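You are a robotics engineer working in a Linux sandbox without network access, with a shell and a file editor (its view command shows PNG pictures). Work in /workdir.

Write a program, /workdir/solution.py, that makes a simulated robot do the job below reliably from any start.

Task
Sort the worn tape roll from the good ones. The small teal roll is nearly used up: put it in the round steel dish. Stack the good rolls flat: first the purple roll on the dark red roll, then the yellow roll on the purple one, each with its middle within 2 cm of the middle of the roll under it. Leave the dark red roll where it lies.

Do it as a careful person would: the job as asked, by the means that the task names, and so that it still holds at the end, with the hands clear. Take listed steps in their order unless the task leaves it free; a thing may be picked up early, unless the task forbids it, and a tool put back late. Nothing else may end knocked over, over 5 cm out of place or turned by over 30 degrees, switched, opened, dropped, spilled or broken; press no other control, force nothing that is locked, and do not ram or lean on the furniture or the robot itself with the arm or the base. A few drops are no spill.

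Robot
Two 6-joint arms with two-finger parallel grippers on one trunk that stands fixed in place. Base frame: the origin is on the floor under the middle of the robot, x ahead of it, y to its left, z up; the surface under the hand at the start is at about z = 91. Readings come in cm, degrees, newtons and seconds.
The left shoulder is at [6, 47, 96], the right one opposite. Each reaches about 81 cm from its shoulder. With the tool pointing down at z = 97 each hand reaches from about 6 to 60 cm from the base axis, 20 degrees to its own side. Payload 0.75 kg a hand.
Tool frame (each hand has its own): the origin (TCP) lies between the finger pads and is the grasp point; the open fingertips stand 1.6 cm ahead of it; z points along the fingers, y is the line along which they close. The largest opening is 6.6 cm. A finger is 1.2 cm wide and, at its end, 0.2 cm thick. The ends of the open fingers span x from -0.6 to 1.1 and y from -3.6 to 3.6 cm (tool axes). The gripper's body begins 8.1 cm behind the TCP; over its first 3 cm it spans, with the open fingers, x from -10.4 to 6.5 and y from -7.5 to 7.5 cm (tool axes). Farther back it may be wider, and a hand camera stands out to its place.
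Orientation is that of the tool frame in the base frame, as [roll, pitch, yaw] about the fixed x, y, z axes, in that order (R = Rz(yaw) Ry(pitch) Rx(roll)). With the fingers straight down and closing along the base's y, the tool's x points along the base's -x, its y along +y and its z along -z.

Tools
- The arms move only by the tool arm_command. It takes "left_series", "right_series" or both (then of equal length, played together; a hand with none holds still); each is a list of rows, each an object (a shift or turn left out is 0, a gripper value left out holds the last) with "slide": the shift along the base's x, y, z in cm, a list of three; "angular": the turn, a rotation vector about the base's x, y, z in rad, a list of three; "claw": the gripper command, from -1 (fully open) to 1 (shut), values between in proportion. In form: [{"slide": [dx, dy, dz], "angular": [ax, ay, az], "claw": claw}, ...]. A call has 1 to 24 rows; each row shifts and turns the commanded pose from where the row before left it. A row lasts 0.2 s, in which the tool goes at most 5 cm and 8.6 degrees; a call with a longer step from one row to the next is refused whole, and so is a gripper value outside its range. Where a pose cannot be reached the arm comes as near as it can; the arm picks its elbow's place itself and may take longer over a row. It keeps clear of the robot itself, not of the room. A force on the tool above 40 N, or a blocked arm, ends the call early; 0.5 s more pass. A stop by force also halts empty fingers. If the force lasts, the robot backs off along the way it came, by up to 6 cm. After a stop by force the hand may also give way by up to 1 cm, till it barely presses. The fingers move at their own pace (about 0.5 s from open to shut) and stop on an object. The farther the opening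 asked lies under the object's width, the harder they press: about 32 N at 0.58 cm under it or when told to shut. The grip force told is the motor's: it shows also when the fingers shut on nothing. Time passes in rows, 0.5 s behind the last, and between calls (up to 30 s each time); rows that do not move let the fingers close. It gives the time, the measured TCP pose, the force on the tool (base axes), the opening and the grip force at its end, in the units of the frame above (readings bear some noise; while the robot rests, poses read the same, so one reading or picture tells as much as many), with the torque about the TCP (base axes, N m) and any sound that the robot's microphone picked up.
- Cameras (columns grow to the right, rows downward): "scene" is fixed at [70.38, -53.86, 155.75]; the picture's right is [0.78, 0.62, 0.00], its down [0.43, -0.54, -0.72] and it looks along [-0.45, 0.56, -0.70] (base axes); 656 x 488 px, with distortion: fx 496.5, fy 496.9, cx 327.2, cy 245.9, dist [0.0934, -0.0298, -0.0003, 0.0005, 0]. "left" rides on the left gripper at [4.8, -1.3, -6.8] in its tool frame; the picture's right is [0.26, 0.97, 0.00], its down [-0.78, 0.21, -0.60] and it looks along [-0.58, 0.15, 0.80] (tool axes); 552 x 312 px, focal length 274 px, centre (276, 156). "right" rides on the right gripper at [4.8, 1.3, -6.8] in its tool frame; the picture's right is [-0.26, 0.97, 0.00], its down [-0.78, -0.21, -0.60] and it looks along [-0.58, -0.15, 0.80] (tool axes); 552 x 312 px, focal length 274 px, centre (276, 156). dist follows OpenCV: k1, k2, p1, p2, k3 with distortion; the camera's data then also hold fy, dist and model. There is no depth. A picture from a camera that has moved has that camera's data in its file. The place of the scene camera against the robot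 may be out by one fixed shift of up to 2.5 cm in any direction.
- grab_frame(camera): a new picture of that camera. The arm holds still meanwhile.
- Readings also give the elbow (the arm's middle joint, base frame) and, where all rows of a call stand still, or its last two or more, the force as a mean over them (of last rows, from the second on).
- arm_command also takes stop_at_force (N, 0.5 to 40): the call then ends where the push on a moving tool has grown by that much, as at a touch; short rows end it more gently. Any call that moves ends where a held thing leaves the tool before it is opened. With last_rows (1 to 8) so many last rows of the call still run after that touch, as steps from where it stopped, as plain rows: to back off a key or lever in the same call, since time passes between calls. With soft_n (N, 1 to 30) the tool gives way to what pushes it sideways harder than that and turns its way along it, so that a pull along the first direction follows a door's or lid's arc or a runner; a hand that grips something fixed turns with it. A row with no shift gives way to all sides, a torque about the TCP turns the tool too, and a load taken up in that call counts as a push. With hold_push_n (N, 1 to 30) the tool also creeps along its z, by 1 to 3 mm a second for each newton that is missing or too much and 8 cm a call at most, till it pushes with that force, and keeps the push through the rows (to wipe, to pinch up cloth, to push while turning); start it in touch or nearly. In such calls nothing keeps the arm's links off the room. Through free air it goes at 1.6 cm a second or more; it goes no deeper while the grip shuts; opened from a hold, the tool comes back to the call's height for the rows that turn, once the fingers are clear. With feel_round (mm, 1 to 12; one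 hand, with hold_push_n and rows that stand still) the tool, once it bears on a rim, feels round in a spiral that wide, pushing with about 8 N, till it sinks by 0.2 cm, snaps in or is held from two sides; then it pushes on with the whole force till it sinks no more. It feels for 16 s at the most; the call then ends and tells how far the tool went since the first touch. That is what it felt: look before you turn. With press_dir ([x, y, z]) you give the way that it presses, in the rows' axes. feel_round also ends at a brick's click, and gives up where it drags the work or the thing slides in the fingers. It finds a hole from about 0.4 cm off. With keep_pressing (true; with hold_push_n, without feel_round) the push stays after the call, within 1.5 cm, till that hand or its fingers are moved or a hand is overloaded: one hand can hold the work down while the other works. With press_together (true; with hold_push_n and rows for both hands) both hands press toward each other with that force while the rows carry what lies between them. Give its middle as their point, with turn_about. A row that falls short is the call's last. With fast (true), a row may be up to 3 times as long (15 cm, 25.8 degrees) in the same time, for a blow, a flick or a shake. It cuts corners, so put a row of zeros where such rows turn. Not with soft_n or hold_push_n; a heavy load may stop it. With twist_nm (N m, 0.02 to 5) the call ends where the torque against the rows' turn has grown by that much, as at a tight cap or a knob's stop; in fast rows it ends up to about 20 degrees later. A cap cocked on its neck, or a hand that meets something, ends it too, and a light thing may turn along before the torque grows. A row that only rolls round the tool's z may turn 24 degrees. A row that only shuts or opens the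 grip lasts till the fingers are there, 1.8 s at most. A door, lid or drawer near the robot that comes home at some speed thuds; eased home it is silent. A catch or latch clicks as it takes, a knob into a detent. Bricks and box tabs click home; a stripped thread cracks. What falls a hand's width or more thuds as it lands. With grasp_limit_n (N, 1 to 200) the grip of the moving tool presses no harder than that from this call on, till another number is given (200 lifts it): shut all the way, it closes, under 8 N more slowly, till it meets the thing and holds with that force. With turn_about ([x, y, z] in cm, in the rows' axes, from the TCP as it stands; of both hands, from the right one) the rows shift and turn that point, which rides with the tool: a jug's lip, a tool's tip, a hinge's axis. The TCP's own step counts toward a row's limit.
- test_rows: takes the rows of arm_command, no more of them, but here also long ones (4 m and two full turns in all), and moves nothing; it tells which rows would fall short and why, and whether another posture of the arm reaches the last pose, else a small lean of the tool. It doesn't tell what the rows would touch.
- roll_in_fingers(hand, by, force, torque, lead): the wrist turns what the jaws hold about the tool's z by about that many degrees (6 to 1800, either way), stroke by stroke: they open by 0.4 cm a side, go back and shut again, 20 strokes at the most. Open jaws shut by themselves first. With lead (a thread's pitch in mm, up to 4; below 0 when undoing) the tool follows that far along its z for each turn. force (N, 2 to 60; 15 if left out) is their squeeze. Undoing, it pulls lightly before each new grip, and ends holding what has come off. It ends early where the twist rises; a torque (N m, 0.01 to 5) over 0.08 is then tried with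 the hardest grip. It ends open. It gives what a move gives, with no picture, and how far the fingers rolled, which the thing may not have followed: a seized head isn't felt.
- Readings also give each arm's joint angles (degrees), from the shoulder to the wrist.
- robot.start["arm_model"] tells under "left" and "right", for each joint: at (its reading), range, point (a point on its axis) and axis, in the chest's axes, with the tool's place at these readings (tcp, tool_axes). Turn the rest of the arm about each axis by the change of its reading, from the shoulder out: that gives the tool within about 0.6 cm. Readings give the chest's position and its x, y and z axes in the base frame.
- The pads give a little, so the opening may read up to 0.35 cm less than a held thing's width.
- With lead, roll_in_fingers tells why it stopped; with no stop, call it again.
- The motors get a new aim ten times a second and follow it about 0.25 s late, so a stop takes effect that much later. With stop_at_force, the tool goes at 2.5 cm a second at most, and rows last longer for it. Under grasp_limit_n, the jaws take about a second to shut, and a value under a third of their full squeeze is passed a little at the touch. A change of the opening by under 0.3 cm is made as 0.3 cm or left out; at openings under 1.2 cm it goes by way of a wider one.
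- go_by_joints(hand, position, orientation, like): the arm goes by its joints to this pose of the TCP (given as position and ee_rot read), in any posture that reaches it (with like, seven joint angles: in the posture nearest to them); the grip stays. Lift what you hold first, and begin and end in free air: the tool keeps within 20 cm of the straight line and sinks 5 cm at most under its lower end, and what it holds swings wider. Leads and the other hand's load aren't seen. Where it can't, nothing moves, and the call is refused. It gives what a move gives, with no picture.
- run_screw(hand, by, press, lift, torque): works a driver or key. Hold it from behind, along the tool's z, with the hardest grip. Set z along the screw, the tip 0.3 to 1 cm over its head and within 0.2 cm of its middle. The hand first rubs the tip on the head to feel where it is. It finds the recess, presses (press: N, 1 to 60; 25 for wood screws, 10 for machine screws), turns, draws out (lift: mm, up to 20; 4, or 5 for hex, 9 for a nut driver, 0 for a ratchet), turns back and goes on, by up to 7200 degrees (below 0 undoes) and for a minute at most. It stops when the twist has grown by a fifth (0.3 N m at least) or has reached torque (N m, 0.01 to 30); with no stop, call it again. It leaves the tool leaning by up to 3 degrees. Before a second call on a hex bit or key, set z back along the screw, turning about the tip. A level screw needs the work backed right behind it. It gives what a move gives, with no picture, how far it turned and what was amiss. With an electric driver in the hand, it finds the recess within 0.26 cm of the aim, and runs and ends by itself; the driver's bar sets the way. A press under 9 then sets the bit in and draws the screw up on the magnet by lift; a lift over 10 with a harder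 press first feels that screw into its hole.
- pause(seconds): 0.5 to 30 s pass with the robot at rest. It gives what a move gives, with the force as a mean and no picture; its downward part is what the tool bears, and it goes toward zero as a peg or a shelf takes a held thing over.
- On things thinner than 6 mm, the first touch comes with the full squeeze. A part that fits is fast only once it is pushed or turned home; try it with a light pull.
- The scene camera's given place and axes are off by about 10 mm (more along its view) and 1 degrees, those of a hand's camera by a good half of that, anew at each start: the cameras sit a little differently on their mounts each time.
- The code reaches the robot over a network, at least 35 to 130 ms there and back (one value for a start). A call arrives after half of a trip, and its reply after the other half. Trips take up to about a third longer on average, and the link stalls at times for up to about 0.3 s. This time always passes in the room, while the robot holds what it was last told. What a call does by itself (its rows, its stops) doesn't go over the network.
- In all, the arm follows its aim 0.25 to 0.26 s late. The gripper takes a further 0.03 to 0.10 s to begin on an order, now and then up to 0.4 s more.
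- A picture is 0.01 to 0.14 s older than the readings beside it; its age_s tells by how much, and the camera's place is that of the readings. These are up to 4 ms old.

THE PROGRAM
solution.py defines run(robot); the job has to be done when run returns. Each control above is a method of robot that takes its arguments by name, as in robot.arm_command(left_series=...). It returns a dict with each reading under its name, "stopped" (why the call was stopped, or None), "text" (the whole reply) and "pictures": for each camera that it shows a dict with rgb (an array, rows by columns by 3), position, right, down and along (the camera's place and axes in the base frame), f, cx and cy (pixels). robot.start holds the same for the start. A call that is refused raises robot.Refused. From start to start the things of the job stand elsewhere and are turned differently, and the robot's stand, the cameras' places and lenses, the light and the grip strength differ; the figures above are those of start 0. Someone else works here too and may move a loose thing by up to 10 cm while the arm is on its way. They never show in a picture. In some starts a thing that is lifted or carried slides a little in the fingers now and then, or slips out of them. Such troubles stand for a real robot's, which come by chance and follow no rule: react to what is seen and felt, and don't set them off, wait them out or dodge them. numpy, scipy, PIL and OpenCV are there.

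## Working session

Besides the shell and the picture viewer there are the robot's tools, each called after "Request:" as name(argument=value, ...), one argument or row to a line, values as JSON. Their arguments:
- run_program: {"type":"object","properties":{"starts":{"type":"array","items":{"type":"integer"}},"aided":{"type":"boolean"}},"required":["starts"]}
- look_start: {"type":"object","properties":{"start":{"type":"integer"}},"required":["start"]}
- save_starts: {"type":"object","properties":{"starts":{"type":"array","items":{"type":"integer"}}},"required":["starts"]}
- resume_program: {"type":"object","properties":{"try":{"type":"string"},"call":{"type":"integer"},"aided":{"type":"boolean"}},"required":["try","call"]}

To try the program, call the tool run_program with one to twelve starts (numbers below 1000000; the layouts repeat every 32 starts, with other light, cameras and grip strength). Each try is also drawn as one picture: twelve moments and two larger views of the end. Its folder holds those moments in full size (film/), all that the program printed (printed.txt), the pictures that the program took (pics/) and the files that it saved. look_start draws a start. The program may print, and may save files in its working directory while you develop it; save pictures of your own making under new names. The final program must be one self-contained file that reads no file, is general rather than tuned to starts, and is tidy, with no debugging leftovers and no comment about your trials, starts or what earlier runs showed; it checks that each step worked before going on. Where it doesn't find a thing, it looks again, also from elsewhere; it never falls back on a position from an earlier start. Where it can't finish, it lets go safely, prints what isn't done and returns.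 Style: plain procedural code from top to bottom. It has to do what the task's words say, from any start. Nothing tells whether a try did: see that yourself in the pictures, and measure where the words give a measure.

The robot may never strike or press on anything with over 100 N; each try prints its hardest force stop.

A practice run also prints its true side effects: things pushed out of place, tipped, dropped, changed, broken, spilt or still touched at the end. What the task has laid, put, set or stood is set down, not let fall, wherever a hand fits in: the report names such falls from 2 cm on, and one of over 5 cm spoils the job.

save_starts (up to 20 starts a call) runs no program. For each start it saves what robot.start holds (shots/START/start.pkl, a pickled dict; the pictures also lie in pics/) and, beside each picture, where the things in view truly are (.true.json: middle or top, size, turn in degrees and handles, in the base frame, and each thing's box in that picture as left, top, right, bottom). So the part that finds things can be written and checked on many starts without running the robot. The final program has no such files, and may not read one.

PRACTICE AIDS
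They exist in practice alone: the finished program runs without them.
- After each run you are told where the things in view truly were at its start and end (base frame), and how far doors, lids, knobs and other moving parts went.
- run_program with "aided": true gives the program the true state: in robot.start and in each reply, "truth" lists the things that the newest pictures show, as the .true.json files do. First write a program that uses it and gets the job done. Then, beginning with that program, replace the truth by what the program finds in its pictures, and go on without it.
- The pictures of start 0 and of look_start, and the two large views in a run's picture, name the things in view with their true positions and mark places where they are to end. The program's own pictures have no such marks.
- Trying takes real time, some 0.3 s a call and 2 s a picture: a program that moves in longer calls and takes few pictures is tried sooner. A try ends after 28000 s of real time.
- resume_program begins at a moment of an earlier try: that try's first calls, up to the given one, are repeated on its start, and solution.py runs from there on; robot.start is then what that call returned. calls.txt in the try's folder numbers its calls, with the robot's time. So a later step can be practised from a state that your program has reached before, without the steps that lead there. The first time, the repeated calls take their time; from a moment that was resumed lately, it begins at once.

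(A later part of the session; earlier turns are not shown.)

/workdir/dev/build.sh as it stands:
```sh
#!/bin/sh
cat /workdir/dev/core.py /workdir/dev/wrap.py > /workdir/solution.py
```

```bash
cd /workdir && sed -n 1,520p dev/core.py
```

```text
"""Put the teal tape roll in the steel dish; stack purple on dark red, then yellow on purple.

Each roll is pinched by its wall, one finger in its hole. The hand works with its camera on the
far side and leans back towards its shoulder, which keeps its body off the things behind the
rolls. While one hand sets a roll down, the other one watches from the side. Every sighting
refines both the map of the things and the errors of the cameras' and hands' stated poses.

Lengths are in cm, angles in degrees. A thing's pose is [x, y, z of its top, tilt about x, about y].
"""
from contextlib import suppress

import cv2
import numpy as np
from scipy.spatial.transform import Rotation

TABLE = 91.0
HEIGHT = 2.4
CARD = 0.2
# Radii of the tape and of its card core, and the tape's colour. Later rolls may hide earlier ones.
ROLLS = {
    "red": {"outer": 4.92, "core": 3.24, "hue": 352, "spread": 22, "pale": 0.20},
    "purple": {"outer": 4.42, "core": 2.93, "hue": 252, "spread": 28, "pale": 0.15},
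    "yellow": {"outer": 4.14, "core": 2.74, "hue": 48, "spread": 11, "pale": 0.40},
    "teal": {"outer": 3.51, "core": 2.36, "hue": 175, "spread": 28, "pale": 0.14},
}
DISH_RADIUS, DISH_HEIGHT, DISH_FLOOR = 7.5, 4.2, 1.4
DISH_CIRCLES = ((7.5, 4.3), (7.15, 3.6), (6.15, 0.8))
THINGS = ("dish", *ROLLS)
# Each roll, what it is to lie on, and how far off the middle of that it may be left.
STEPS = (("teal", "dish", 3.2), ("purple", "red", 1.4), ("yellow", "purple", 1.4))
ATTEMPTS = 24

SIDE = {"right": 1, "left": -1}
OTHER = {"right": "left", "left": "right"}
FULL_OPENING = 6.6
FINGERTIP = np.array([0.4, 0.0, 1.6])
# The corners at the end of an open finger, and the directions in which its edges run back from them.
FINGER_CORNERS = np.array([[-0.1, 3.28, 1.6], [0.89, 3.44, 1.6], [0.89, 3.28, 1.6]])
FINGER_EDGES = np.array([[-0.338, 0.087, -1], [0.207, 0.417, -1], [0.207, 0.087, -1]])
WRIST, ARM_REACH = 20.0, 59.8
SKEWS = (20, 45, 70)
LEANS = (15, 20, 25, 29, 32, 35, 38)

# Where each camera's six errors and each thing's place lie in the filter, and the errors' spread.
SLOTS = {source: 6 * i + np.arange(6) for i, source in enumerate(("scene", *SIDE))}
SLOTS.update({name: 18 + 2 * i + np.arange(2) for i, name in enumerate(THINGS)})
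SCENE_SPREAD, HAND_SPREAD = np.repeat([2.2, 1.0], 3), np.repeat([0.6, 3.0], 3)

UP = np.array([0.0, 0.0, 1.0])
ANGLES = np.linspace(0, 2 * np.pi, 72, endpoint=False)
CIRCLE = np.column_stack([np.cos(ANGLES), np.sin(ANGLES), np.zeros(72)])
CELL = 0.25
GRID_X, GRID_Y = np.meshgrid(np.arange(12, 76, CELL), np.arange(-54, 54, CELL), indexing="ij")


class GiveUp(Exception):
    """The job cannot be carried on."""


class Slipped(Exception):
    """The held roll has left the fingers."""


# ---------------------------------------------------------------- geometry

def turn(degrees):
    return cv2.Rodrigues(np.radians(np.asarray(degrees, float)))[0]


def turn_vector(matrix):
    return np.degrees(Rotation.from_matrix(matrix).as_rotvec())


def tilt_of(pose):
    return float(np.hypot(*pose[3:]))


def tilt_matrix(pose, most=90):
    return turn(np.r_[pose[3:] * min(1, most / (tilt_of(pose) + 1e-9)), 0])


def roll_pose(top, up):
    axis = np.cross(UP, up)
    size = np.linalg.norm(axis)
    return np.r_[top, axis[:2] * np.degrees(np.arctan2(size, up[2])) / max(size, 1e-9)]


def apart(a, b):
    return float(np.hypot(a[0] - b[0], a[1] - b[1]))


def radius_of(name):
    return DISH_RADIUS if name == "dish" else ROLLS[name]["outer"]


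def wall_of(name):
    return ROLLS[name]["outer"] - ROLLS[name]["core"] + CARD


def solve(residuals, x, scale):
    """Gauss-Newton steps with Cauchy weights against stray residuals. Gives x and its covariance."""
    for _ in range(3):
        r = residuals(x)
        slopes = np.column_stack([(residuals(x + d) - r) * 1e3 for d in 1e-3 * np.eye(len(x))])
        weighted = slopes.T / (1 + (r / scale) ** 2)
        covariance = np.linalg.inv(weighted @ slopes + 1e-6 * np.eye(len(x)))
        x = x - covariance @ weighted @ r
    return x, covariance


# ---------------------------------------------------------------- pictures

def camera_of(picture):
    u, _, v = np.linalg.svd(np.array([picture["right"], picture["down"], picture["along"]], float))
    return {"at": np.array(picture["position"], float), "axes": u @ v,
            "focus": np.array([picture["f"], picture.get("fy", picture["f"])]),
            "middle": np.array([picture["cx"], picture["cy"]]) - 0.5,
            "dist": np.array(picture.get("dist", np.zeros(5)), float)}


def corrected(camera, pivot, error):
    """The camera shifted by error[:3] and turned about the pivot by error[3:]."""
    spin = turn(error[3:])
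    return dict(camera, at=pivot + error[:3] + spin @ (camera["at"] - pivot), axes=camera["axes"] @ spin.T)


def project(camera, points):
    q = (points - camera["at"]) @ camera["axes"].T
    depth = np.maximum(q[..., 2], 0.01)
    x, y = q[..., 0] / depth, q[..., 1] / depth
    if camera["dist"].any():
        k1, k2, p1, p2, k3 = camera["dist"]
        r2 = np.minimum(x * x + y * y, 1.5)
        gain = 1 + r2 * (k1 + r2 * (k2 + r2 * k3))
        x, y = (x * gain + 2 * p1 * x * y + p2 * (r2 + 2 * x * x),
                y * gain + 2 * p2 * x * y + p1 * (r2 + 2 * y * y))
    return np.stack([x, y], -1) * camera["focus"] + camera["middle"]


def sample(image, pixels, outside=0):
    return cv2.remap(image, np.clip(pixels, -99, 9999).astype(np.float32), None, cv2.INTER_LINEAR,
                     borderMode=cv2.BORDER_CONSTANT, borderValue=outside)


def edge_normals(camera, points, along, outward):
    """Pixels of outline points, and the unit normals there that point out of the thing."""
    pixels = project(camera, points)
    tangent = project(camera, points + 0.05 * along) - pixels
    normals = np.column_stack([tangent[:, 1], -tangent[:, 0]])
    normals /= np.linalg.norm(normals, axis=1, keepdims=True) + 1e-9
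    sense = ((project(camera, points + 0.05 * outward) - pixels) * normals).sum(1)
    return pixels, normals * np.where(sense < 0, -1, 1)[:, None]


def colour_maps(rgb, fingers=0.0):
    """Balance the white on the bench; rate each pixel as each roll's tape, or as hiding that roll."""
    image = cv2.GaussianBlur(rgb.astype(np.float32) / 255, (0, 0), 0.7)
    some = image[::4, ::4].reshape(-1, 3)
    high, low = some.max(1), some.min(1)
    pale = some[(high > 0.35) & (high < 0.97) & (high - low < 0.3 * high)]
    white = 0.7
    if len(pale) > 100:
        image = image / np.median(pale / pale.mean(1, keepdims=True), 0)
        white = float(np.percentile(pale.max(1), 60))
    hue, saturation, value = cv2.split(cv2.cvtColor(image, cv2.COLOR_RGB2HSV))
    strong = np.clip((saturation * value - 0.02) / 0.03, 0, 1) * (1 - fingers)
    cover = np.maximum(((value < 0.45 * white) & (saturation < 0.16)).astype(np.float32), fingers)
    maps = {"image": image, "light": value / white, "saturation": saturation, "tape": {}, "hidden": {}}
    for name in reversed(ROLLS):
        roll = ROLLS[name]
        off = np.abs((hue - roll["hue"] + 180) % 360 - 180) / roll["spread"]
        tape = np.clip((1.3 - off) / 0.6, 0, 1) * np.clip((saturation / roll["pale"] - 0.6) / 0.8, 0, 1) * strong
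        maps["tape"][name], maps["hidden"][name] = tape, cover * (1 - tape)
        cover = np.maximum(cover, tape)
    return maps


def mount_shift(mount, maps):
    """How far a hand's camera sits from its stated place, from the outline of the open fingers."""
    back, across = np.linspace(0.15, 2.5, 12)[:, None], np.linspace(0.2, 0.8, 6)[:, None]
    points, along, outward = [], [], []
    for mirror in np.array([[1, 1, 1], [1, -1, 1]]):
        for start, way, out, steps in ((FINGER_CORNERS[0], FINGER_EDGES[0], [-1, 0, 0], back),
                                       (FINGER_CORNERS[0], [0.99, 0, 0], [0, 0, 1], across),
                                       (FINGER_CORNERS[1], FINGER_EDGES[1], [1, 0, 0], back)):
            points.append((start + steps * way) * mirror)
            along.append(np.tile(way * mirror, (len(steps), 1)))
            outward.append(np.tile(out, (len(steps), 1)))
    points = np.vstack(points)
    normals = edge_normals(mount, points, np.vstack(along), np.vstack(outward))[1]
    brightness = np.minimum(maps["light"] + np.minimum(maps["saturation"], 0.4) * 0.5, 0.6).astype(np.float32)
    shift = np.zeros(3)
    for step, count, width in ((0.15, 12, 4), (0.04, 5, 2)):
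        offsets = np.arange(-count, count + 1) * step
        shifts = shift + np.stack(np.meshgrid(offsets, offsets, offsets), -1).reshape(-1, 3)
        pixels = project(mount, points - shifts[:, None])
        contrast = (sample(brightness, pixels + width * normals) - sample(brightness, pixels - width * normals)).mean(1)
        shift = shifts[contrast.argmax()]
    return shift


def finger_mask(mount, opening, shape):
    """The pixels of a hand's picture that its own fingers cover."""
    mask = np.zeros(shape, np.float32)
    corners = np.vstack([FINGER_CORNERS, FINGER_CORNERS + 6 * FINGER_EDGES]) - [0, (FULL_OPENING - opening) / 2, 0]
    for mirror in ([1, 1, 1], [1, -1, 1]):
        pixels = project(mount, corners * mirror - mount["shift"])
        cv2.fillConvexPoly(mask, cv2.convexHull(pixels.round().astype(np.int32)), 1)
    return cv2.dilate(mask, np.ones((7, 7)))


# ---------------------------------------------------------------- finding rolls and the dish

def roll_outline(camera, name, pose, near=None):
    """The roll's silhouette and the edge of its core; near tells where its wall faces the camera."""
    tilt = tilt_matrix(pose)
    out = CIRCLE @ tilt.T
    rim = pose[:3] + ROLLS[name]["outer"] * out
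    if near is None:
        near = ((camera["at"] - rim) * out).sum(1) > 0
    return np.vstack([rim - HEIGHT * np.outer(near, tilt[:, 2]), pose[:3] + ROLLS[name]["core"] * out]), near


def roll_edges(camera, maps, name, pose, reach):
    """Look for the end of the tape's colour within reach pixels of each point of the outline."""
    points, near = roll_outline(camera, name, pose)
    out = CIRCLE @ tilt_matrix(pose).T
    along = np.tile(np.roll(out, -18, axis=0), (2, 1))
    pixels, normals = edge_normals(camera, points, along, np.vstack([out, -out]))
    offsets = np.arange(-reach - 3, reach + 3.01, 0.5)
    lines = pixels[:, None] + offsets[:, None] * normals[:, None]
    hidden = sample(maps["hidden"][name], lines, 1) > 0.5
    sums = np.cumsum(sample(maps["tape"][name], lines), 1)
    i = np.arange(6, len(offsets) - 6)
    drop = (sums[:, i - 1] - sums[:, i - 6] - sums[:, i + 5] + sums[:, i]) / 5
    best = np.argmax(drop - 0.15 * np.abs(offsets[i]) / reach, 1)
    rows, at = np.arange(len(pixels)), i[best]
    found = (drop[rows, best] > 0.3) & ~hidden[rows, at + 6]
    colours = sample(maps["image"], lines)[rows[:, None], at[:, None] + np.arange(-5, 6)]
    tints = colours - 0.8 * colours.mean(2, keepdims=True)
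    change = (np.diff(tints, axis=1) ** 2).sum(2) ** 2 + 1e-14
    offset = offsets[at] + change @ (np.arange(10) - 4.5) * 0.5 / change.sum(1)
    middle = len(offsets) // 2
    in_view = ~hidden[:, middle - 6] & ~hidden[:, middle + 6]
    return {"near": near, "found": found, "normals": normals[found], "in_view": in_view,
            "pixels": (pixels + offset[:, None] * normals)[found]}


def edge_errors(camera, name, pose, edges):
    points = roll_outline(camera, name, pose, edges["near"])[0][edges["found"]]
    return ((project(camera, points) - edges["pixels"]) * edges["normals"]).sum(1)


def sight_noise(camera, pose, across, along, tilt):
    """A sighting's covariance; its errors across and along the line of sight grow with the range."""
    ray = pose[:3] - camera["at"]
    noise = np.diag([(0.08 + across * np.linalg.norm(ray)) ** 2] * 3 + [tilt ** 2] * 2)
    noise[:3, :3] += along ** 2 * np.outer(ray, ray)
    return noise


def fit_roll(camera, maps, name, guess):
    """Fit the roll's pose from a guess. Gives the sighting, or None if too few edges confirm it."""
    pose, slack = np.array(guess, float), np.array([5, 5, 1.2, 4, 4])
    pixels_per_cm = camera["focus"][0] / max(np.linalg.norm(pose[:3] - camera["at"]), 6)
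    for span in (1.0, 0.7, 0.4, 0.2, 0.1):
        reach = max(2.0, round(span * pixels_per_cm))
        edges = roll_edges(camera, maps, name, pose, reach)
        if edges["found"].sum() < 16:
            return None
        pose, covariance = solve(lambda x: np.r_[edge_errors(camera, name, x, edges), (x - guess) / slack],
                                 pose, max(1.0, reach / 5))
    good = np.zeros(len(edges["found"]), bool)
    good[edges["found"]] = np.abs(edge_errors(camera, name, pose, edges)) < 1 + 0.02 * pixels_per_cm
    votes, missing = good.sum(), (edges["in_view"] & ~good).sum()
    if votes < 20 or missing > 1.2 * votes or tilt_of(pose) > 70:
        return None
    noise = 4 * covariance + sight_noise(camera, pose, 0.004, 0.015, 1.5)
    merit = votes - 0.7 * missing
    trace("votes", pose, votes, missing)
    return {"pose": pose, "noise": noise, "merit": merit, "clear": merit > 55 or votes - 2 * missing > 25,
            "whole": good.reshape(2, -1).sum(1).min() > 14}


def plane_pixels(camera, z):
    return project(camera, np.stack([GRID_X, GRID_Y, np.full_like(GRID_X, z)], -1))


def band(inner, outer):
    """A ring on the search grid with the sum 1, and the direction of each of its cells."""
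    span = np.arange(-int(outer / CELL) - 1, int(outer / CELL) + 2) * CELL
    x, y = np.meshgrid(span, span, indexing="ij")
    r = np.hypot(x, y)
    ring = np.clip(np.minimum(r - inner, outer - r) / CELL + 0.5, 0, 1)
    return (ring / ring.sum()).astype(np.float32), np.arctan2(y, x).astype(np.float32)


def band_mean(values, kernel):
    return cv2.filter2D(values, -1, kernel, borderType=cv2.BORDER_CONSTANT)


def roll_guesses(camera, maps, name):
    """The two places, at any height of a stack, that look most like a ring of this roll's colour."""
    outer, core = ROLLS[name]["outer"], ROLLS[name]["core"]
    tops = TABLE + HEIGHT * np.arange(1, 4)
    scores = np.zeros((len(tops), *GRID_X.shape))
    for score, top in zip(scores, tops):
        pixels = plane_pixels(camera, top)
        tape, seen = sample(maps["tape"][name], pixels), 1 - sample(maps["hidden"][name], pixels, 1)
        for weight, inner_radius, outer_radius, least in ((1, core, outer, 0.5), (-1.5, -1, core - 0.3, 0.2),
                                                          (-0.6, outer + 0.3, outer + 1.5, 0.2)):
            kernel = band(inner_radius, outer_radius)[0]
            score += weight * band_mean(tape, kernel) / np.maximum(band_mean(seen, kernel), least)
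    guesses = []
    for _ in range(2):
        level, i, j = np.unravel_index(scores.argmax(), scores.shape)
        if scores[level, i, j] > 0.15:
            guesses.append(np.array([GRID_X[i, j], GRID_Y[i, j], tops[level], 0, 0]))
        scores[:, np.hypot(GRID_X - GRID_X[i, j], GRID_Y - GRID_Y[i, j]) < outer] = 0
    return guesses


def find_roll(camera, maps, name, expected):
    """The sightings of a roll, around its expected pose or anywhere else, the best first."""
    if maps["tape"][name].sum() < 40:
        return []
    guesses = roll_guesses(camera, maps, name)
    if expected is not None:
        guesses += [expected + [x, y, 0, 0, 0] for x, y in ((0, 0), (1.3, 0), (-1.3, 0), (0, 1.3), (0, -1.3))]
    fits = [fit for fit in (fit_roll(camera, maps, name, guess) for guess in guesses) if fit]
    return sorted(fits, key=lambda fit: -fit["merit"])


def hide_behind(camera, maps, name, pose):
    """Mark what a roll covers, its core and its hole included, as hidden for the other rolls."""
    mask = np.zeros(maps["light"].shape, np.float32)
    rim = pose[:3] + ROLLS[name]["outer"] * CIRCLE @ tilt_matrix(pose).T
    pixels = project(camera, np.vstack([rim, rim - HEIGHT * tilt_matrix(pose)[:, 2]]))
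    cv2.fillConvexPoly(mask, cv2.convexHull(np.clip(pixels, -9999, 9999).round().astype(np.int32)), 1)
    for other, tape in maps["tape"].items():
        maps["hidden"][other] = np.maximum(maps["hidden"][other], mask * (1 - tape))


def find_dish(camera, maps):
    """The sighting of the dish, where edges run along its rim and its floor, in a list."""
    score = 0
    for radius, height in DISH_CIRCLES:
        pixels = plane_pixels(camera, TABLE + height)
        plane = cv2.GaussianBlur(sample(maps["light"], pixels), (0, 0), 0.6)
        grey = sample((maps["saturation"] < 0.3).astype(np.float32), pixels) > 0.5
        gx, gy = cv2.Scharr(plane, -1, 0, 1) / 32, cv2.Scharr(plane, -1, 1, 0) / 32
        weight = cv2.erode(grey.astype(np.float32), np.ones((3, 3))) / (gx * gx + gy * gy + 0.012 ** 2)
        kernel, angle = band(radius - 0.2, radius + 0.2)
        score = score + (band_mean((gx * gx - gy * gy) * weight, kernel * np.cos(2 * angle))
                         + band_mean(2 * gx * gy * weight, kernel * np.sin(2 * angle))) / len(DISH_CIRCLES)
    i, j = np.unravel_index(score.argmax(), score.shape)
    if score[i, j] < 0.22:
        return []
    pose = np.array([GRID_X[i, j], GRID_Y[i, j], TABLE + DISH_HEIGHT, 0, 0])
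    noise = sight_noise(camera, pose, 0.01, 0.2, 90)
    trace("votes", pose, round(100 * score[i, j]), 0)
    return [{"pose": pose, "noise": noise, "merit": 100 * score[i, j], "clear": score[i, j] > 0.3, "whole": False}]


# ---------------------------------------------------------------- the map of things

def hand_pose(world, hand):
    """Where the hand truly is: its reading, put right by what the cameras have shown."""
    (position, axes), error = world["read"][hand], world["error"][hand]
    return position + error[:3], turn(error[3:]) @ axes


def held_pose(world):
    position, axes = hand_pose(world, world["holder"])
    top, up = world["in_hand"]
    return roll_pose(position + axes @ top, axes @ up)


def note_hold(world, pose):
    position, axes = hand_pose(world, world["holder"])
    world["in_hand"] = axes.T @ (pose[:3] - position), axes.T @ tilt_matrix(pose)[:, 2]


def lying_on(world, base):
    """The pose of a roll that lies on the middle of the base."""
    pose = world["things"][base]
    return np.r_[pose[:2], (TABLE + DISH_FLOOR if base == "dish" else pose[2]) + HEIGHT, 0, 0]


def resting_height(world, name, pose):
    """The height of a thing's top if it lies flat there, on whatever was laid there before it."""
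    earlier = world["order"][:world["order"].index(name)]
    tops = [lying_on(world, other)[2] for other, below in world["things"].items()
            if other in earlier and apart(pose, below) < min(radius_of(other), 4.5)]
    return max(tops, default=TABLE + (DISH_HEIGHT if name == "dish" else HEIGHT))


def room_at(world, place, name):
    """The distance from a place to the nearest thing other than this one."""
    return min((apart(place, pose) - radius_of(other) for other, pose in world["things"].items() if other != name),
               default=np.inf)


def place_anew(world, name, pose, spread):
    slot, doubt = SLOTS[name], world["doubt"]
    doubt[slot], doubt[:, slot] = 0, 0
    doubt[slot, slot] = spread ** 2
    world["things"][name] = pose.copy()


def error_slopes(pose, pivot):
    """How a pose changes with the six errors of a frame that turns about the pivot."""
    slopes = np.eye(5, 6)
    slopes[:3, 3:] = np.radians(np.cross(np.eye(3), pose[:3] - pivot)).T
    return slopes


def misfit(world, surprise, slopes, noise):
    """How unlikely a surprise is, as a chi-square."""
    trace("chi", world, surprise @ np.linalg.solve(slopes @ world["doubt"] @ slopes.T + noise, surprise))
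    return surprise @ np.linalg.solve(slopes @ world["doubt"] @ slopes.T + noise, surprise)


def absorb(world, surprise, slopes, noise, limit=np.inf):
    """A Kalman step on the errors and the places. Tells whether the surprise was small enough for it."""
    doubt, oddness = world["doubt"], misfit(world, surprise, slopes, noise)
    if oddness > limit:
        return False
    gain = doubt @ slopes.T @ np.linalg.inv(slopes @ doubt @ slopes.T + noise * max(1, oddness / 8))
    doubt -= gain @ slopes @ doubt
    change = gain @ surprise
    for source, error in world["error"].items():
        error += change[SLOTS[source]]
    for name, pose in world["things"].items():
        pose[:2] += change[SLOTS[name]]
    return True


def sight_slopes(world, source, pivot, name, pose):
    """How a sighting changes with the camera's errors and with the thing's place, or its holder's errors."""
    slopes = np.zeros((5, len(world["doubt"])))
    slopes[:, SLOTS[source]] = -error_slopes(pose, pivot)
    if name == world["held"]:
        slopes[:, SLOTS[world["holder"]]] = error_slopes(pose, hand_pose(world, world["holder"])[0])
    else:
        slopes[[0, 1], SLOTS[name]] = 1
    return slopes


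def confirm(world, source, pivot, name, fit):
    """Refine the map by a sighting that agrees with it. Tells whether it does."""
    things, pose = world["things"], fit["pose"]
    slopes = sight_slopes(world, source, pivot, name, pose)
    if name == world["held"]:
        if source != world["holder"]:
            return absorb(world, pose - held_pose(world), slopes, 2 * fit["noise"], 20)
        if apart(pose, held_pose(world)) > 4:
            return False
        note_hold(world, pose)
        return True
    if name not in things:
        return False
    flat = np.r_[things[name][:2], resting_height(world, name, things[name]), 0, 0]
    if absorb(world, pose - flat, slopes, fit["noise"], 12):
        things[name][2:] = flat[2:]
        return True
    if tilt_of(things[name]) < 8 or np.linalg.norm((pose - things[name]) / [2.5, 2.5, 2.5, 12, 12]) > 1:
        return False
    place_anew(world, name, pose, 1)
    return True


def relocate(world, source, pivot, name, fit):
    """Put a thing where it is sighted, if it can lie so: flat, or leaning on another. Tells whether it can."""
    pose = fit["pose"]
    slopes = sight_slopes(world, source, pivot, name, pose)
    flat = np.r_[pose[:2], resting_height(world, name, pose), 0, 0]
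    alone = room_at(world, pose, name) > radius_of(name)
    if misfit(world, pose - flat, slopes, fit["noise"] + np.diag([100, 100, 0, 0, 0])) < (50 if alone else 18):
        place_anew(world, name, flat, 10)
        return absorb(world, pose - flat, slopes, fit["noise"])
    up = tilt_matrix(pose)[:, 2]
    lowest = pose[2] - HEIGHT * up[2] - radius_of(name) * np.hypot(*up[:2])
    if not (fit["clear"] and fit["whole"] and TABLE - 1 < lowest < TABLE + 3 * HEIGHT):
        return False
    place_anew(world, name, pose, 1)
    return True


def enter(world, source, pivot, name, fits):
    """Enter a thing's sightings in the map; only a clear one may contradict it. Gives the believed one."""
    world["doubt"][SLOTS[name], SLOTS[name]] += 0.1 ** 2
    for fit in fits:
        if fit["merit"] > 0.5 * fits[0]["merit"] and confirm(world, source, pivot, name, fit):
            return fit
    for fit in fits:
        weighty = fit["clear"] or fit["merit"] > 30 and name not in world["things"]
        if weighty and name != world["held"] and relocate(world, source, pivot, name, fit):
            return fit
    return None


def look(world, source, dish=False, picture=None):
    """Enter what one picture shows in the map. Gives the names of the things that it showed."""
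    if picture is None:
        picture = world["robot"].grab_frame(camera=source)["pictures"][source]
    stated = camera_of(picture)
    if source == "scene":
        pivot = stated["at"] + stated["axes"][2] * (TABLE - stated["at"][2]) / stated["axes"][2, 2]
        maps = colour_maps(picture["rgb"])
    else:
        mount = world["mount"][source]
        axes = stated["axes"].T @ mount["axes"]
        pivot = stated["at"] - axes @ mount["at"]
        world["read"][source] = pivot, axes
        stated["at"] = stated["at"] + axes @ mount["shift"]
        maps = colour_maps(picture["rgb"], finger_mask(mount, world["opening"][source], picture["rgb"].shape[:2]))
    seen = set()
    for name in reversed(world["order"]):
        camera = corrected(stated, pivot, world["error"][source])
```

```bash
cd /workdir && sed -n 520,1100p dev/core.py
```

```text
        camera = corrected(stated, pivot, world["error"][source])
        if name == "dish":
            fits = find_dish(camera, maps) if dish else []
        else:
            expected = held_pose(world) if name == world["held"] else world["things"].get(name)
            fits = find_roll(camera, maps, name, expected)
        fit = enter(world, source, pivot, name, fits)
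        if fit:
            seen.add(name)
            if name != "dish":
                hide_behind(camera, maps, name, fit["pose"])
        trace("fit", world, name, fit or (fits and fits[0]), name in seen)
    trace("look", world, source)
    return seen


# ---------------------------------------------------------------- moving the arms

def note(world, reply):
    """Take in the readings. The farther a hand has moved, the less is known of its errors."""
    for hand in SIDE:
        position = np.array(reply[hand + "_position"], float)
        axes = Rotation.from_euler("xyz", reply[hand + "_ee_rot"], degrees=True).as_matrix()
        before, before_axes = world["read"].get(hand, (position, axes))
        travel = np.linalg.norm(position - before) + 1.5 * np.linalg.norm(turn_vector(axes @ before_axes.T))
        slot, kept = SLOTS[hand], np.exp(-travel / 250)
        world["doubt"][slot] *= kept
        world["doubt"][:, slot] *= kept
        world["doubt"][slot, slot] += (1 - kept ** 2) * HAND_SPREAD ** 2
        world["read"][hand] = position, axes
        world["opening"][hand], world["push"][hand] = reply[hand + "_opening"], reply[hand + "_wrist_force"][2]


def command(world, series):
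    """Play each hand's rows. Tells whether they ran to their end."""
    reply = world["robot"].arm_command(**{hand + "_series": rows for hand, rows in series.items()})
    note(world, reply)
    if world["held"] and world["opening"][world["holder"]] < 0.5:
        raise Slipped
    return not reply["stopped"]


def hand_axes(world, hand, place, lean, skew=SKEWS[0]):
    """The hand's working orientation at a place, skewed off the arm's plane to keep the wrist in range."""
    way = place[:2] - world["shoulder"][hand][:2]
    heading = np.degrees(np.arctan2(way[1], way[0])) + SIDE[hand] * skew
    return turn(heading * UP) @ turn([0, -lean, 0]) @ np.diag([1.0, -1.0, -1.0])


def wrist_of(world, hand, position, axes):
    """Where the wrist reads, counted from the shoulder, with the hand at this pose."""
    error = world["error"][hand]
    return position - error[:3] - WRIST * turn(-error[3:]) @ axes[:, 2] - world["shoulder"][hand]


def spare_reach(world, hand, position, axes):
    return ARM_REACH - np.linalg.norm(wrist_of(world, hand, position, axes))


def drawn_in(world, hand, position, axes):
    """The position, drawn level towards the shoulder as far as the arm's reach demands."""
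    wrist = wrist_of(world, hand, position, axes)
    share = np.sqrt(max(ARM_REACH ** 2 - wrist[2] ** 2, 0)) / np.hypot(*wrist[:2])
    return position - max(1 - share, 0) * np.r_[wrist[:2], 0]


def gap_to(world, hand, position, axes):
    """The shift and the turn that take the hand to this pose."""
    now, now_axes = hand_pose(world, hand)
    return drawn_in(world, hand, position, axes) - now, turn_vector(axes @ now_axes.T)


def row(shift, spin=(0, 0, 0)):
    return {"slide": [float(value) for value in shift], "angular": np.radians(spin).tolist()}


def move(world, goals, tolerance, pace=4.0):
    """Move the hands smoothly to their poses, making up for the joints' give. Tells whether they arrived."""
    for attempt in range(5):
        gaps = {hand: gap_to(world, hand, *pose) for hand, pose in goals.items()}
        far = max(np.linalg.norm(shift) for shift, _ in gaps.values())
        wide = max(np.linalg.norm(spin) for _, spin in gaps.values())
        if attempt == 4 or (far < tolerance and wide < 1 + 2 * tolerance):
            return far < tolerance + 1
        count = int(np.ceil(max(far / pace, wide / 8))) + 2
        shares = np.minimum(np.minimum(np.arange(count), np.arange(count)[::-1]) + 1, 3.0)
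        shares /= shares.sum()
        for first in range(0, count, 24):
            series = {hand: [row(share * shift, share * spin) for share in shares[first:first + 24]]
                      for hand, (shift, spin) in gaps.items()}
            if not command(world, series):
                return False


def set_opening(world, hand, opening):
    if abs(world["opening"][hand] - opening) > 0.2:
        command(world, {hand: [{"claw": 1 - 2 * opening / FULL_OPENING}] * 2})


def rise(world, hand, height):
    """Lift the hand to that height, if it is lower."""
    position, axes = hand_pose(world, hand)
    if height > position[2]:
        move(world, {hand: (np.r_[position[:2], height], axes)}, 0.6, pace=1.5)


def ease_off(world, hand):
    """Take the pressure off a hand that bears on something, till it is about to rise."""
    height = hand_pose(world, hand)[0][2]
    for step in [0.6] + [0.25] * 10:
        command(world, {hand: [row(step * UP)]})
        trace("descend", world, hand, -step, step, height - hand_pose(world, hand)[0][2], 0)
        if hand_pose(world, hand)[0][2] > height + 0.08 or world["push"][hand] < -4.5:
            return


def descend(world, hand, position, axes, beyond=0.0):
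    """Go down to the pose, and on by beyond, in short steps. Tells whether something held the hand up."""
    stalled = 0.0
    for _ in range(30):
        height = hand_pose(world, hand)[0][2]
        left = height - position[2]
        if left < 0.12 - beyond:
            return False
        step = float(np.clip(0.6 * left, 0.3, 1.0))
        shift, spin = gap_to(world, hand, np.r_[position[:2], height - step], axes)
        if left < 0.5 or stalled > 0.5:
            shift, spin = -step * UP, np.zeros(3)
        count = int(np.ceil(max(np.linalg.norm(shift) / 0.6, np.linalg.norm(spin) / 3)))
        if count > 24 or not command(world, {hand: [row(shift / count, spin / count)] * count}):
            return True
        gone = height - hand_pose(world, hand)[0][2]
        stalled = stalled + step - max(gone, 0) if gone < 0.35 * step else 0.0
        trace("descend", world, hand, left, step, gone, stalled)
        if stalled > (2.4 if world["push"][hand] < 9 else 0.5 if left < 0.4 else 1.3):
            ease_off(world, hand)
            return True
    return True


def view_pose(world, hand, place, slant, height):
    """A pose from which the hand's camera sees the place above its fingers, about slant off the vertical."""
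    way = place[:2] - world["shoulder"][hand][:2]
    options = []
    for angle in range(0, 67, 3):
        axes = hand_axes(world, hand, place, angle + 22)
        ray = hand_axes(world, hand, place, angle)[:, 2]
        position = place[:3] + height * ray / ray[2] - axes @ world["mount"][hand]["at"]
        cramped = max(18 - wrist_of(world, hand, position, axes)[:2] @ way / np.linalg.norm(way), 0)
        stretched = max(1.5 - spare_reach(world, hand, position, axes), 0)
        options.append((abs(angle - slant) + 10 * (cramped + stretched), position, axes))
    return min(options, key=lambda option: option[0])[1:]


def park_pose(world, hand):
    shoulder = world["shoulder"][hand]
    position = np.array([shoulder[0] + 27, shoulder[1] + 10 * SIDE[hand], TABLE + 22])
    return position, hand_axes(world, hand, position, 25)


def go_high(world, goals):
    """Take the empty hands, well above the things, to these poses; a hand with none is parked."""
    for hand in SIDE:
        rise(world, hand, TABLE + 10)
    move(world, {hand: goals.get(hand) or park_pose(world, hand) for hand in SIDE}, 2.5)


def go_and_look(world, hand, place, slant, height, dish=False):
    go_high(world, {hand: view_pose(world, hand, place, slant, height)})
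    set_opening(world, hand, FULL_OPENING)
    return look(world, hand, dish)


def nearer_hand(world, place):
    return min(SIDE, key=lambda hand: apart(place, world["shoulder"][hand]))


def search(world, name):
    """Find a thing that is not where it was: with the scene camera, then with both hands' cameras."""
    trace("search", world, name)
    go_high(world, {})
    last = world["things"].pop(name, None)
    if name in look(world, "scene", name == "dish"):
        return
    places = [] if last is None else [(hand, last[:3]) for hand in SIDE]
    for x in (38, 52, 28):
        for y in (-8, -30, 8, 30):
            place = np.array([x, y, TABLE + HEIGHT])
            places.append((nearer_hand(world, place), place))
    for hand, place in places:
        if name in go_and_look(world, hand, place, 24, 30, name == "dish"):
            return
    raise GiveUp(f"the {name} one is nowhere to be seen")


# ---------------------------------------------------------------- choosing a grip

def grip_pose(world, hand, name, pose, lean, skew=SKEWS[0]):
    """The hand's pose with the roll's wall between its fingers, on the side nearer the robot."""
    tilt = tilt_matrix(pose)
    upright = tilt @ hand_axes(world, hand, pose, 0, skew)
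    axes = tilt_matrix(pose, 12) @ hand_axes(world, hand, pose, lean, skew)
    depth = 1.8 - 0.025 * (lean - LEANS[0])
    ahead = 0.55 * depth * np.tan(np.radians(lean + 19))
    tip = pose[:3] + upright @ [ahead, SIDE[hand] * (wall_of(name) / 2 - radius_of(name)), depth]
    tip[2] = max(tip[2], TABLE + 0.4 + 2.2 * abs(axes[2, 1]))
    return tip - axes @ FINGERTIP, axes


def best_grip(world, name, start, goal, hands=tuple(SIDE)):
    """The grip that takes the roll from start to goal with little lean and room for the outer finger."""
    options = []
    for hand in hands:
        for skew in SKEWS:
            heading = hand_axes(world, hand, start, 0, skew)
            if skew != SKEWS[0] and heading[0, 0] < -0.4:
                continue
            finger = start[:3] - SIDE[hand] * (radius_of(name) + 1.4) * heading[:, 1]
            room = room_at(world, finger, name) if start[2] < TABLE + 1.9 * HEIGHT else 9
            if apart(start, world["things"]["dish"]) < 4.5:
                room = DISH_RADIUS - 0.5 - apart(finger, world["things"]["dish"])
            for lean in LEANS:
                poses = grip_pose(world, hand, name, start, lean, skew), grip_pose(world, hand, name, goal, lean)
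                spare = min(spare_reach(world, hand, *pose) for pose in poses)
                if spare > 0.3:
                    cost = (lean + 0.3 * skew + 6 * max(2.5 - spare, 0) + 15 * np.clip(1 - room, 0, 2)
                            + 6 * world["missed"].count((name, hand, skew)))
                    options.append({"cost": cost, "hand": hand, "skew": skew, "lean": lean})
                if spare > 2.5:
                    break
    return min(options, key=lambda option: option["cost"], default=None)


def free_spot(world, name, start, goal, hands=tuple(SIDE)):
    """A clear place on the bench, among the things, from which the roll can go on to the goal."""
    options = []
    for x in np.arange(20, 62, 2.0):
        for y in np.arange(-36, 36, 2.0):
            spot = np.array([x, y, TABLE + HEIGHT, 0, 0])
            room = room_at(world, spot, name) - radius_of(name)
            if room > 1 and cv2.pointPolygonTest(world["bench"], (x, y), False) >= 0:
                grips = best_grip(world, name, start, spot, hands), best_grip(world, name, spot, goal)
                if all(grips):
                    cost = grips[0]["cost"] + grips[1]["cost"] + 0.3 * apart(spot, goal) - 8 * min(room, 3)
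                    options.append((cost, spot))
    return min(options, key=lambda option: option[0], default=(0, None))[1]


# ---------------------------------------------------------------- taking and setting down

def open_width(name):
    return wall_of(name) + 2.7


def pick(world, name, grip):
    """Close in on the roll under the hand's camera and pinch its wall. Tells whether it is held."""
    hand, things = grip["hand"], world["things"]

    def target():
        return grip_pose(world, hand, name, things[name], grip["lean"], grip["skew"])

    set_opening(world, hand, open_width(name))
    for _ in range(3):
        position, axes = target()
        move(world, {hand: (position + 4 * UP, axes)}, 0.5, pace=2.5)
        if name not in look(world, hand):
            return False
        change = np.linalg.norm(target()[0] - position)
        if change > 2.5:
            return False
        if change < 0.7:
            break
    descend(world, hand, *target())
    if name not in look(world, hand):
        return False
    off = target()[0] - hand_pose(world, hand)[0]
    trace("grip off", world, off)
    if np.hypot(*off[:2]) > 0.9 or off[2] < -0.7:
        return False
    set_opening(world, hand, 0)
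    if abs(world["opening"][hand] - wall_of(name)) > 0.8:
        set_opening(world, hand, open_width(name))
        return False
    world["order"].remove(name)
    world["order"].append(name)
    world.update(held=name, holder=hand, lean=grip["lean"])
    note_hold(world, things.pop(name))
    return True


def let_go(world):
    """Open just far enough to free the wall, and draw the fingers out upwards."""
    hand, name = world["holder"], world["held"]
    place_anew(world, name, held_pose(world), 1.5)
    world["held"] = None
    set_opening(world, hand, open_width(name))
    rise(world, hand, hand_pose(world, hand)[0][2] + 5)


def carrying_pose(world, goal):
    """The hand's pose that puts the held roll level at the goal, as far as the hand may tilt."""
    top, up = world["in_hand"]
    axes = hand_axes(world, world["holder"], goal, world["lean"])
    axes = tilt_matrix(roll_pose(top, axes @ up), 12).T @ axes
    sag = radius_of(world["held"]) * np.hypot(*(axes @ up)[:2])
    return goal[:3] + sag * UP - axes @ top, axes


def clear_height(world, start, goal):
    """The height of the held roll's top at which it passes over everything between start and goal."""
    way = start[:2] + np.linspace(0, 1, 12)[:, None] * (goal[:2] - start[:2])
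    tops = [pose[2] for name, pose in world["things"].items()
            if np.linalg.norm(way - pose[:2], axis=1).min() < radius_of(name) + 8]
    return max(tops + [goal[2] - HEIGHT, TABLE + 1]) + HEIGHT + 1.8


def carry(world, goal):
    """Lift the roll and bring it over the goal, curving away from the back of the bench."""
    hand, start = world["holder"], held_pose(world)
    height = clear_height(world, start, goal)
    sag = np.clip(5.5 - spare_reach(world, hand, *hand_pose(world, hand)), 0, 1.8)
    rise(world, hand, hand_pose(world, hand)[0][2] + height + sag - start[2])
    look(world, hand)
    if apart(start, goal) > 10:
        middle = (start + goal) / 2
        middle[0] -= np.clip(middle[0] - world["bench"][:, 0, 0].mean(), -2, 2)
        move(world, {hand: carrying_pose(world, np.r_[middle[:2], height + sag])}, 1.2, pace=2.5)
    return move(world, {hand: carrying_pose(world, np.r_[goal[:2], height])}, 0.6, pace=2.5)


def lower(world, goal):
    """Lower the held roll till it is borne. Tells whether that happened at the goal's height."""
    hand = world["holder"]
    borne = descend(world, hand, *carrying_pose(world, goal), beyond=1.0)
    look(world, hand)
    trace("lowered", world, borne, held_pose(world) - goal)
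    return borne and abs(held_pose(world)[2] - goal[2]) < 1.0


def aim_at(world, base):
    """Where to lay the held roll on its base; in the dish, room is left for the outer finger."""
    goal = lying_on(world, base)
    if base == "dish":
        goal[:3] += 0.7 * SIDE[world["holder"]] * hand_axes(world, world["holder"], goal, 0)[:, 1]
    return goal


def set_on(world, base):
    """Set the held roll on its base, which the other hand checks first. Tells whether that worked."""
    hand, watcher = world["holder"], OTHER[world["holder"]]
    seen_from_aside = False
    for _ in range(4):
        goal = aim_at(world, base)
        if spare_reach(world, hand, *carrying_pose(world, goal)) < -0.7 or not carry(world, goal):
            return False
        set_opening(world, watcher, FULL_OPENING)
        move(world, {watcher: view_pose(world, watcher, goal, 42, 24)}, 2.5)
        look(world, hand)
        seen = base in look(world, watcher, base == "dish")
        trace("aim", world, seen, aim_at(world, base) - goal)
        if seen or seen_from_aside:
            if apart(aim_at(world, base), goal) < 2:
                return lower(world, aim_at(world, base))
        else:
            carry(world, goal - np.r_[12 * hand_axes(world, hand, goal, 0, 0)[:, 0], 0, 0])
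            seen_from_aside = base in look(world, watcher, base == "dish")
        move(world, {watcher: park_pose(world, watcher)}, 2.5)
        if not (seen or seen_from_aside):
            seen_from_aside = base in look(world, "scene", base == "dish")
            if not seen_from_aside:
                return False
    return False


def set_on_bench(world, spot):
    """Set the held roll down on a clear spot of the bench."""
    watcher = OTHER[world["holder"]]
    move(world, {watcher: park_pose(world, watcher)}, 2.5)
    carry(world, spot)
    lower(world, spot)


# ---------------------------------------------------------------- the job

def on_top_of(world, name):
    """The rolls that lie or lean on this one, the topmost first."""
    things, later = world["things"], world["order"][:world["order"].index(name):-1]
    return [other for other in later if other in things and things[other][2] > TABLE + 1.3 * HEIGHT
            and apart(things[other], things[name]) < radius_of(other) + radius_of(name) - 1]


def in_place(world, name, base, tolerance):
    things = world["things"]
    if name not in things or base not in things or name in world["fallen"]:
        return False
    goal = lying_on(world, base)
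    return apart(things[name], goal) < tolerance and abs(things[name][2] - goal[2]) < 1 and tilt_of(things[name]) < 10


def steps_left(world):
    return [(name, base) for name, base, tolerance in STEPS if not in_place(world, name, base, tolerance)]


def inspect(world, name, base):
    """Look at a roll on its base from both hands' sides, so that the map shows how it lies."""
    seen = set()
    for hand in (OTHER[world["holder"]], world["holder"]):
        seen |= go_and_look(world, hand, lying_on(world, base), 42, 24, base == "dish")
    if name not in seen:
        search(world, name)


def locate(world, hand, name):
    """Measure a thing's place from above with the hand that is to work there. Tells whether it was there."""
    for slant, height in ((12, 27 if name == "dish" else 20), (36, 27)):
        if name in go_and_look(world, hand, world["things"][name], slant, height, name == "dish"):
            return True
    if name != "dish" and on_top_of(world, name):
        return True
    search(world, name)
    return False


def move_roll(world, name, base):
    """One attempt to bring the roll onto its base, or else to the bench, from where it can go on."""
    things, step = world["things"], (name, base)
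    in_the_way = [other for thing in (name, base) if thing != "dish" for other in on_top_of(world, thing)
                  if other != name]
    name, direct = (in_the_way[0], False) if in_the_way else (name, True)
    grip = best_grip(world, name, things[name], lying_on(world, base))
    hand = grip["hand"] if grip else nearer_hand(world, things[name])
    if direct and grip and not locate(world, hand, base) or not locate(world, hand, name):
        return
    if steps_left(world)[:1] != [step]:
        return
    start, goal = things[name].copy(), lying_on(world, base)
    grip = best_grip(world, name, start, goal)
    if not (direct and grip):
        direct, goal = False, free_spot(world, name, start, goal, (hand,))
        if goal is None:
            raise GiveUp(f"the {name} roll cannot be brought within reach of its place")
    grip = best_grip(world, name, start, goal, (hand,))
    trace("plan", world, name, base, direct, grip, goal)
    if not grip:
        return
    if not pick(world, name, grip):
        world["missed"].append((name, hand, grip["skew"]))
        return
    world["fallen"].discard(name)
    if direct and set_on(world, base):
        let_go(world)
        look(world, hand)
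        inspect(world, name, base)
        return
    if direct:
        goal = free_spot(world, name, start, start, (hand,))
    set_on_bench(world, start if goal is None else goal)
    let_go(world)


def start_world(robot):
    """Calibrate the hands' cameras on their fingers, and map what the first pictures show."""
    start = robot.start
    spread = np.r_[SCENE_SPREAD, HAND_SPREAD, HAND_SPREAD, np.zeros(2 * len(THINGS))]
    world = {"robot": robot, "things": {}, "order": list(THINGS), "fallen": set(), "held": None, "holder": "right",
             "missed": [], "read": {}, "opening": {}, "push": {}, "mount": {}, "shoulder": {}, "doubt": np.diag(spread ** 2),
             "error": {source: np.zeros(6) for source in ("scene", *SIDE)}}
    note(world, start)
    look(world, "scene", True, start["pictures"]["scene"])
    for hand in SIDE:
        world["shoulder"][hand] = np.add(start["chest position"], start["arm_model"][hand]["point"][1])
        (position, axes), picture = world["read"][hand], start["pictures"][hand]
        mount = camera_of(picture)
        mount["at"], mount["axes"] = (mount["at"] - position) @ axes, mount["axes"] @ axes
        mount["shift"] = mount_shift(mount, colour_maps(picture["rgb"]))
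        trace("mount", world, hand, mount["shift"])
        world["mount"][hand] = mount
        look(world, hand, False, picture)
    return world


def find_all(world):
    for name in THINGS:
        if name not in world["things"]:
            search(world, name)


def work(world):
    """Do the first step that the map shows undone, again and again, till a last look shows all done."""
    go_high(world, {})
    find_all(world)
    world["bench"] = cv2.convexHull(np.float32([pose[:2] for pose in world["things"].values()]))
    for _ in range(ATTEMPTS):
        try:
            find_all(world)
            if not steps_left(world):
                inspect(world, *STEPS[0][:2])
                inspect(world, *STEPS[-1][:2])
                if not steps_left(world):
                    return
            move_roll(world, *steps_left(world)[0])
        except Slipped:
            print(f"The {world['held']} roll slipped out of the fingers.")
            world["fallen"].add(world["held"])
            let_go(world)
            world["robot"].pause(seconds=2)
    raise GiveUp("too many attempts have failed")


def put_down(world):
    """Lower the held roll where it is till something bears it, and let it go."""
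    position, axes = hand_pose(world, world["holder"])
    with suppress(Slipped):
        descend(world, world["holder"], position + (TABLE + HEIGHT - held_pose(world)[2]) * UP, axes, beyond=1.0)
    let_go(world)


def run(robot):
    world = start_world(robot)
    try:
        work(world)
    except (GiveUp, robot.Refused) as reason:
        print(f"Stopping: {reason}.")
        if world["held"]:
            put_down(world)
    go_high(world, {})
    for name, base in steps_left(world):
        print(f"Not done: the {name} roll does not lie " + ("in the dish." if base == "dish" else f"on the {base} one."))
```

```bash
cd /workdir && sh dev/build.sh && python3 -c "import ast;ast.parse(open('solution.py').read())" && cat dev/odd.py && ls runs | tail -5
```

```text
import sys,re,glob
for d in sorted(glob.glob('/workdir/runs/'+sys.argv[1]+'*/')):
    print('==',d.split('/')[-2])
    for l in open(d+'trace.txt'):
        l=l.rstrip()
        if re.search(r'FAKE|TRUTH|STOP|NOTE|search|False|Traceback|Error',l): print('  ',l[:170]); continue
        m=re.match(r'(\S+ \S+ p\d+ \w+) e\[.*?\] (.*)',l)
        if m and ' p0 ' not in l:
            for part in m[2].split('  '):
                q=re.match(r'(\w+)(\*?)(\(no\))? (\d+)/(\d+) x(\S*) \((.*?)\)(?: d\((.*?)\))?',part)
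                if not q: continue
                merit=int(q[4])-0.7*int(q[5]); dd=[float(v) for v in q[8].split(',')] if q[8] else [0,0,0]
                if (q[3] and (merit>28 or q[2])) or (not q[3] and not q[2] and (';' in q[7] or (',' in q[6] and float(q[6].split(',')[0])>14 ))) or (not q[3] and (max(map(abs,dd[:2]))>1.8 or abs(dd[2])>0.9)):
                    print('  ',m[1],part)
011_start60
012_start32
012_start33
012_start34
012_start35
```

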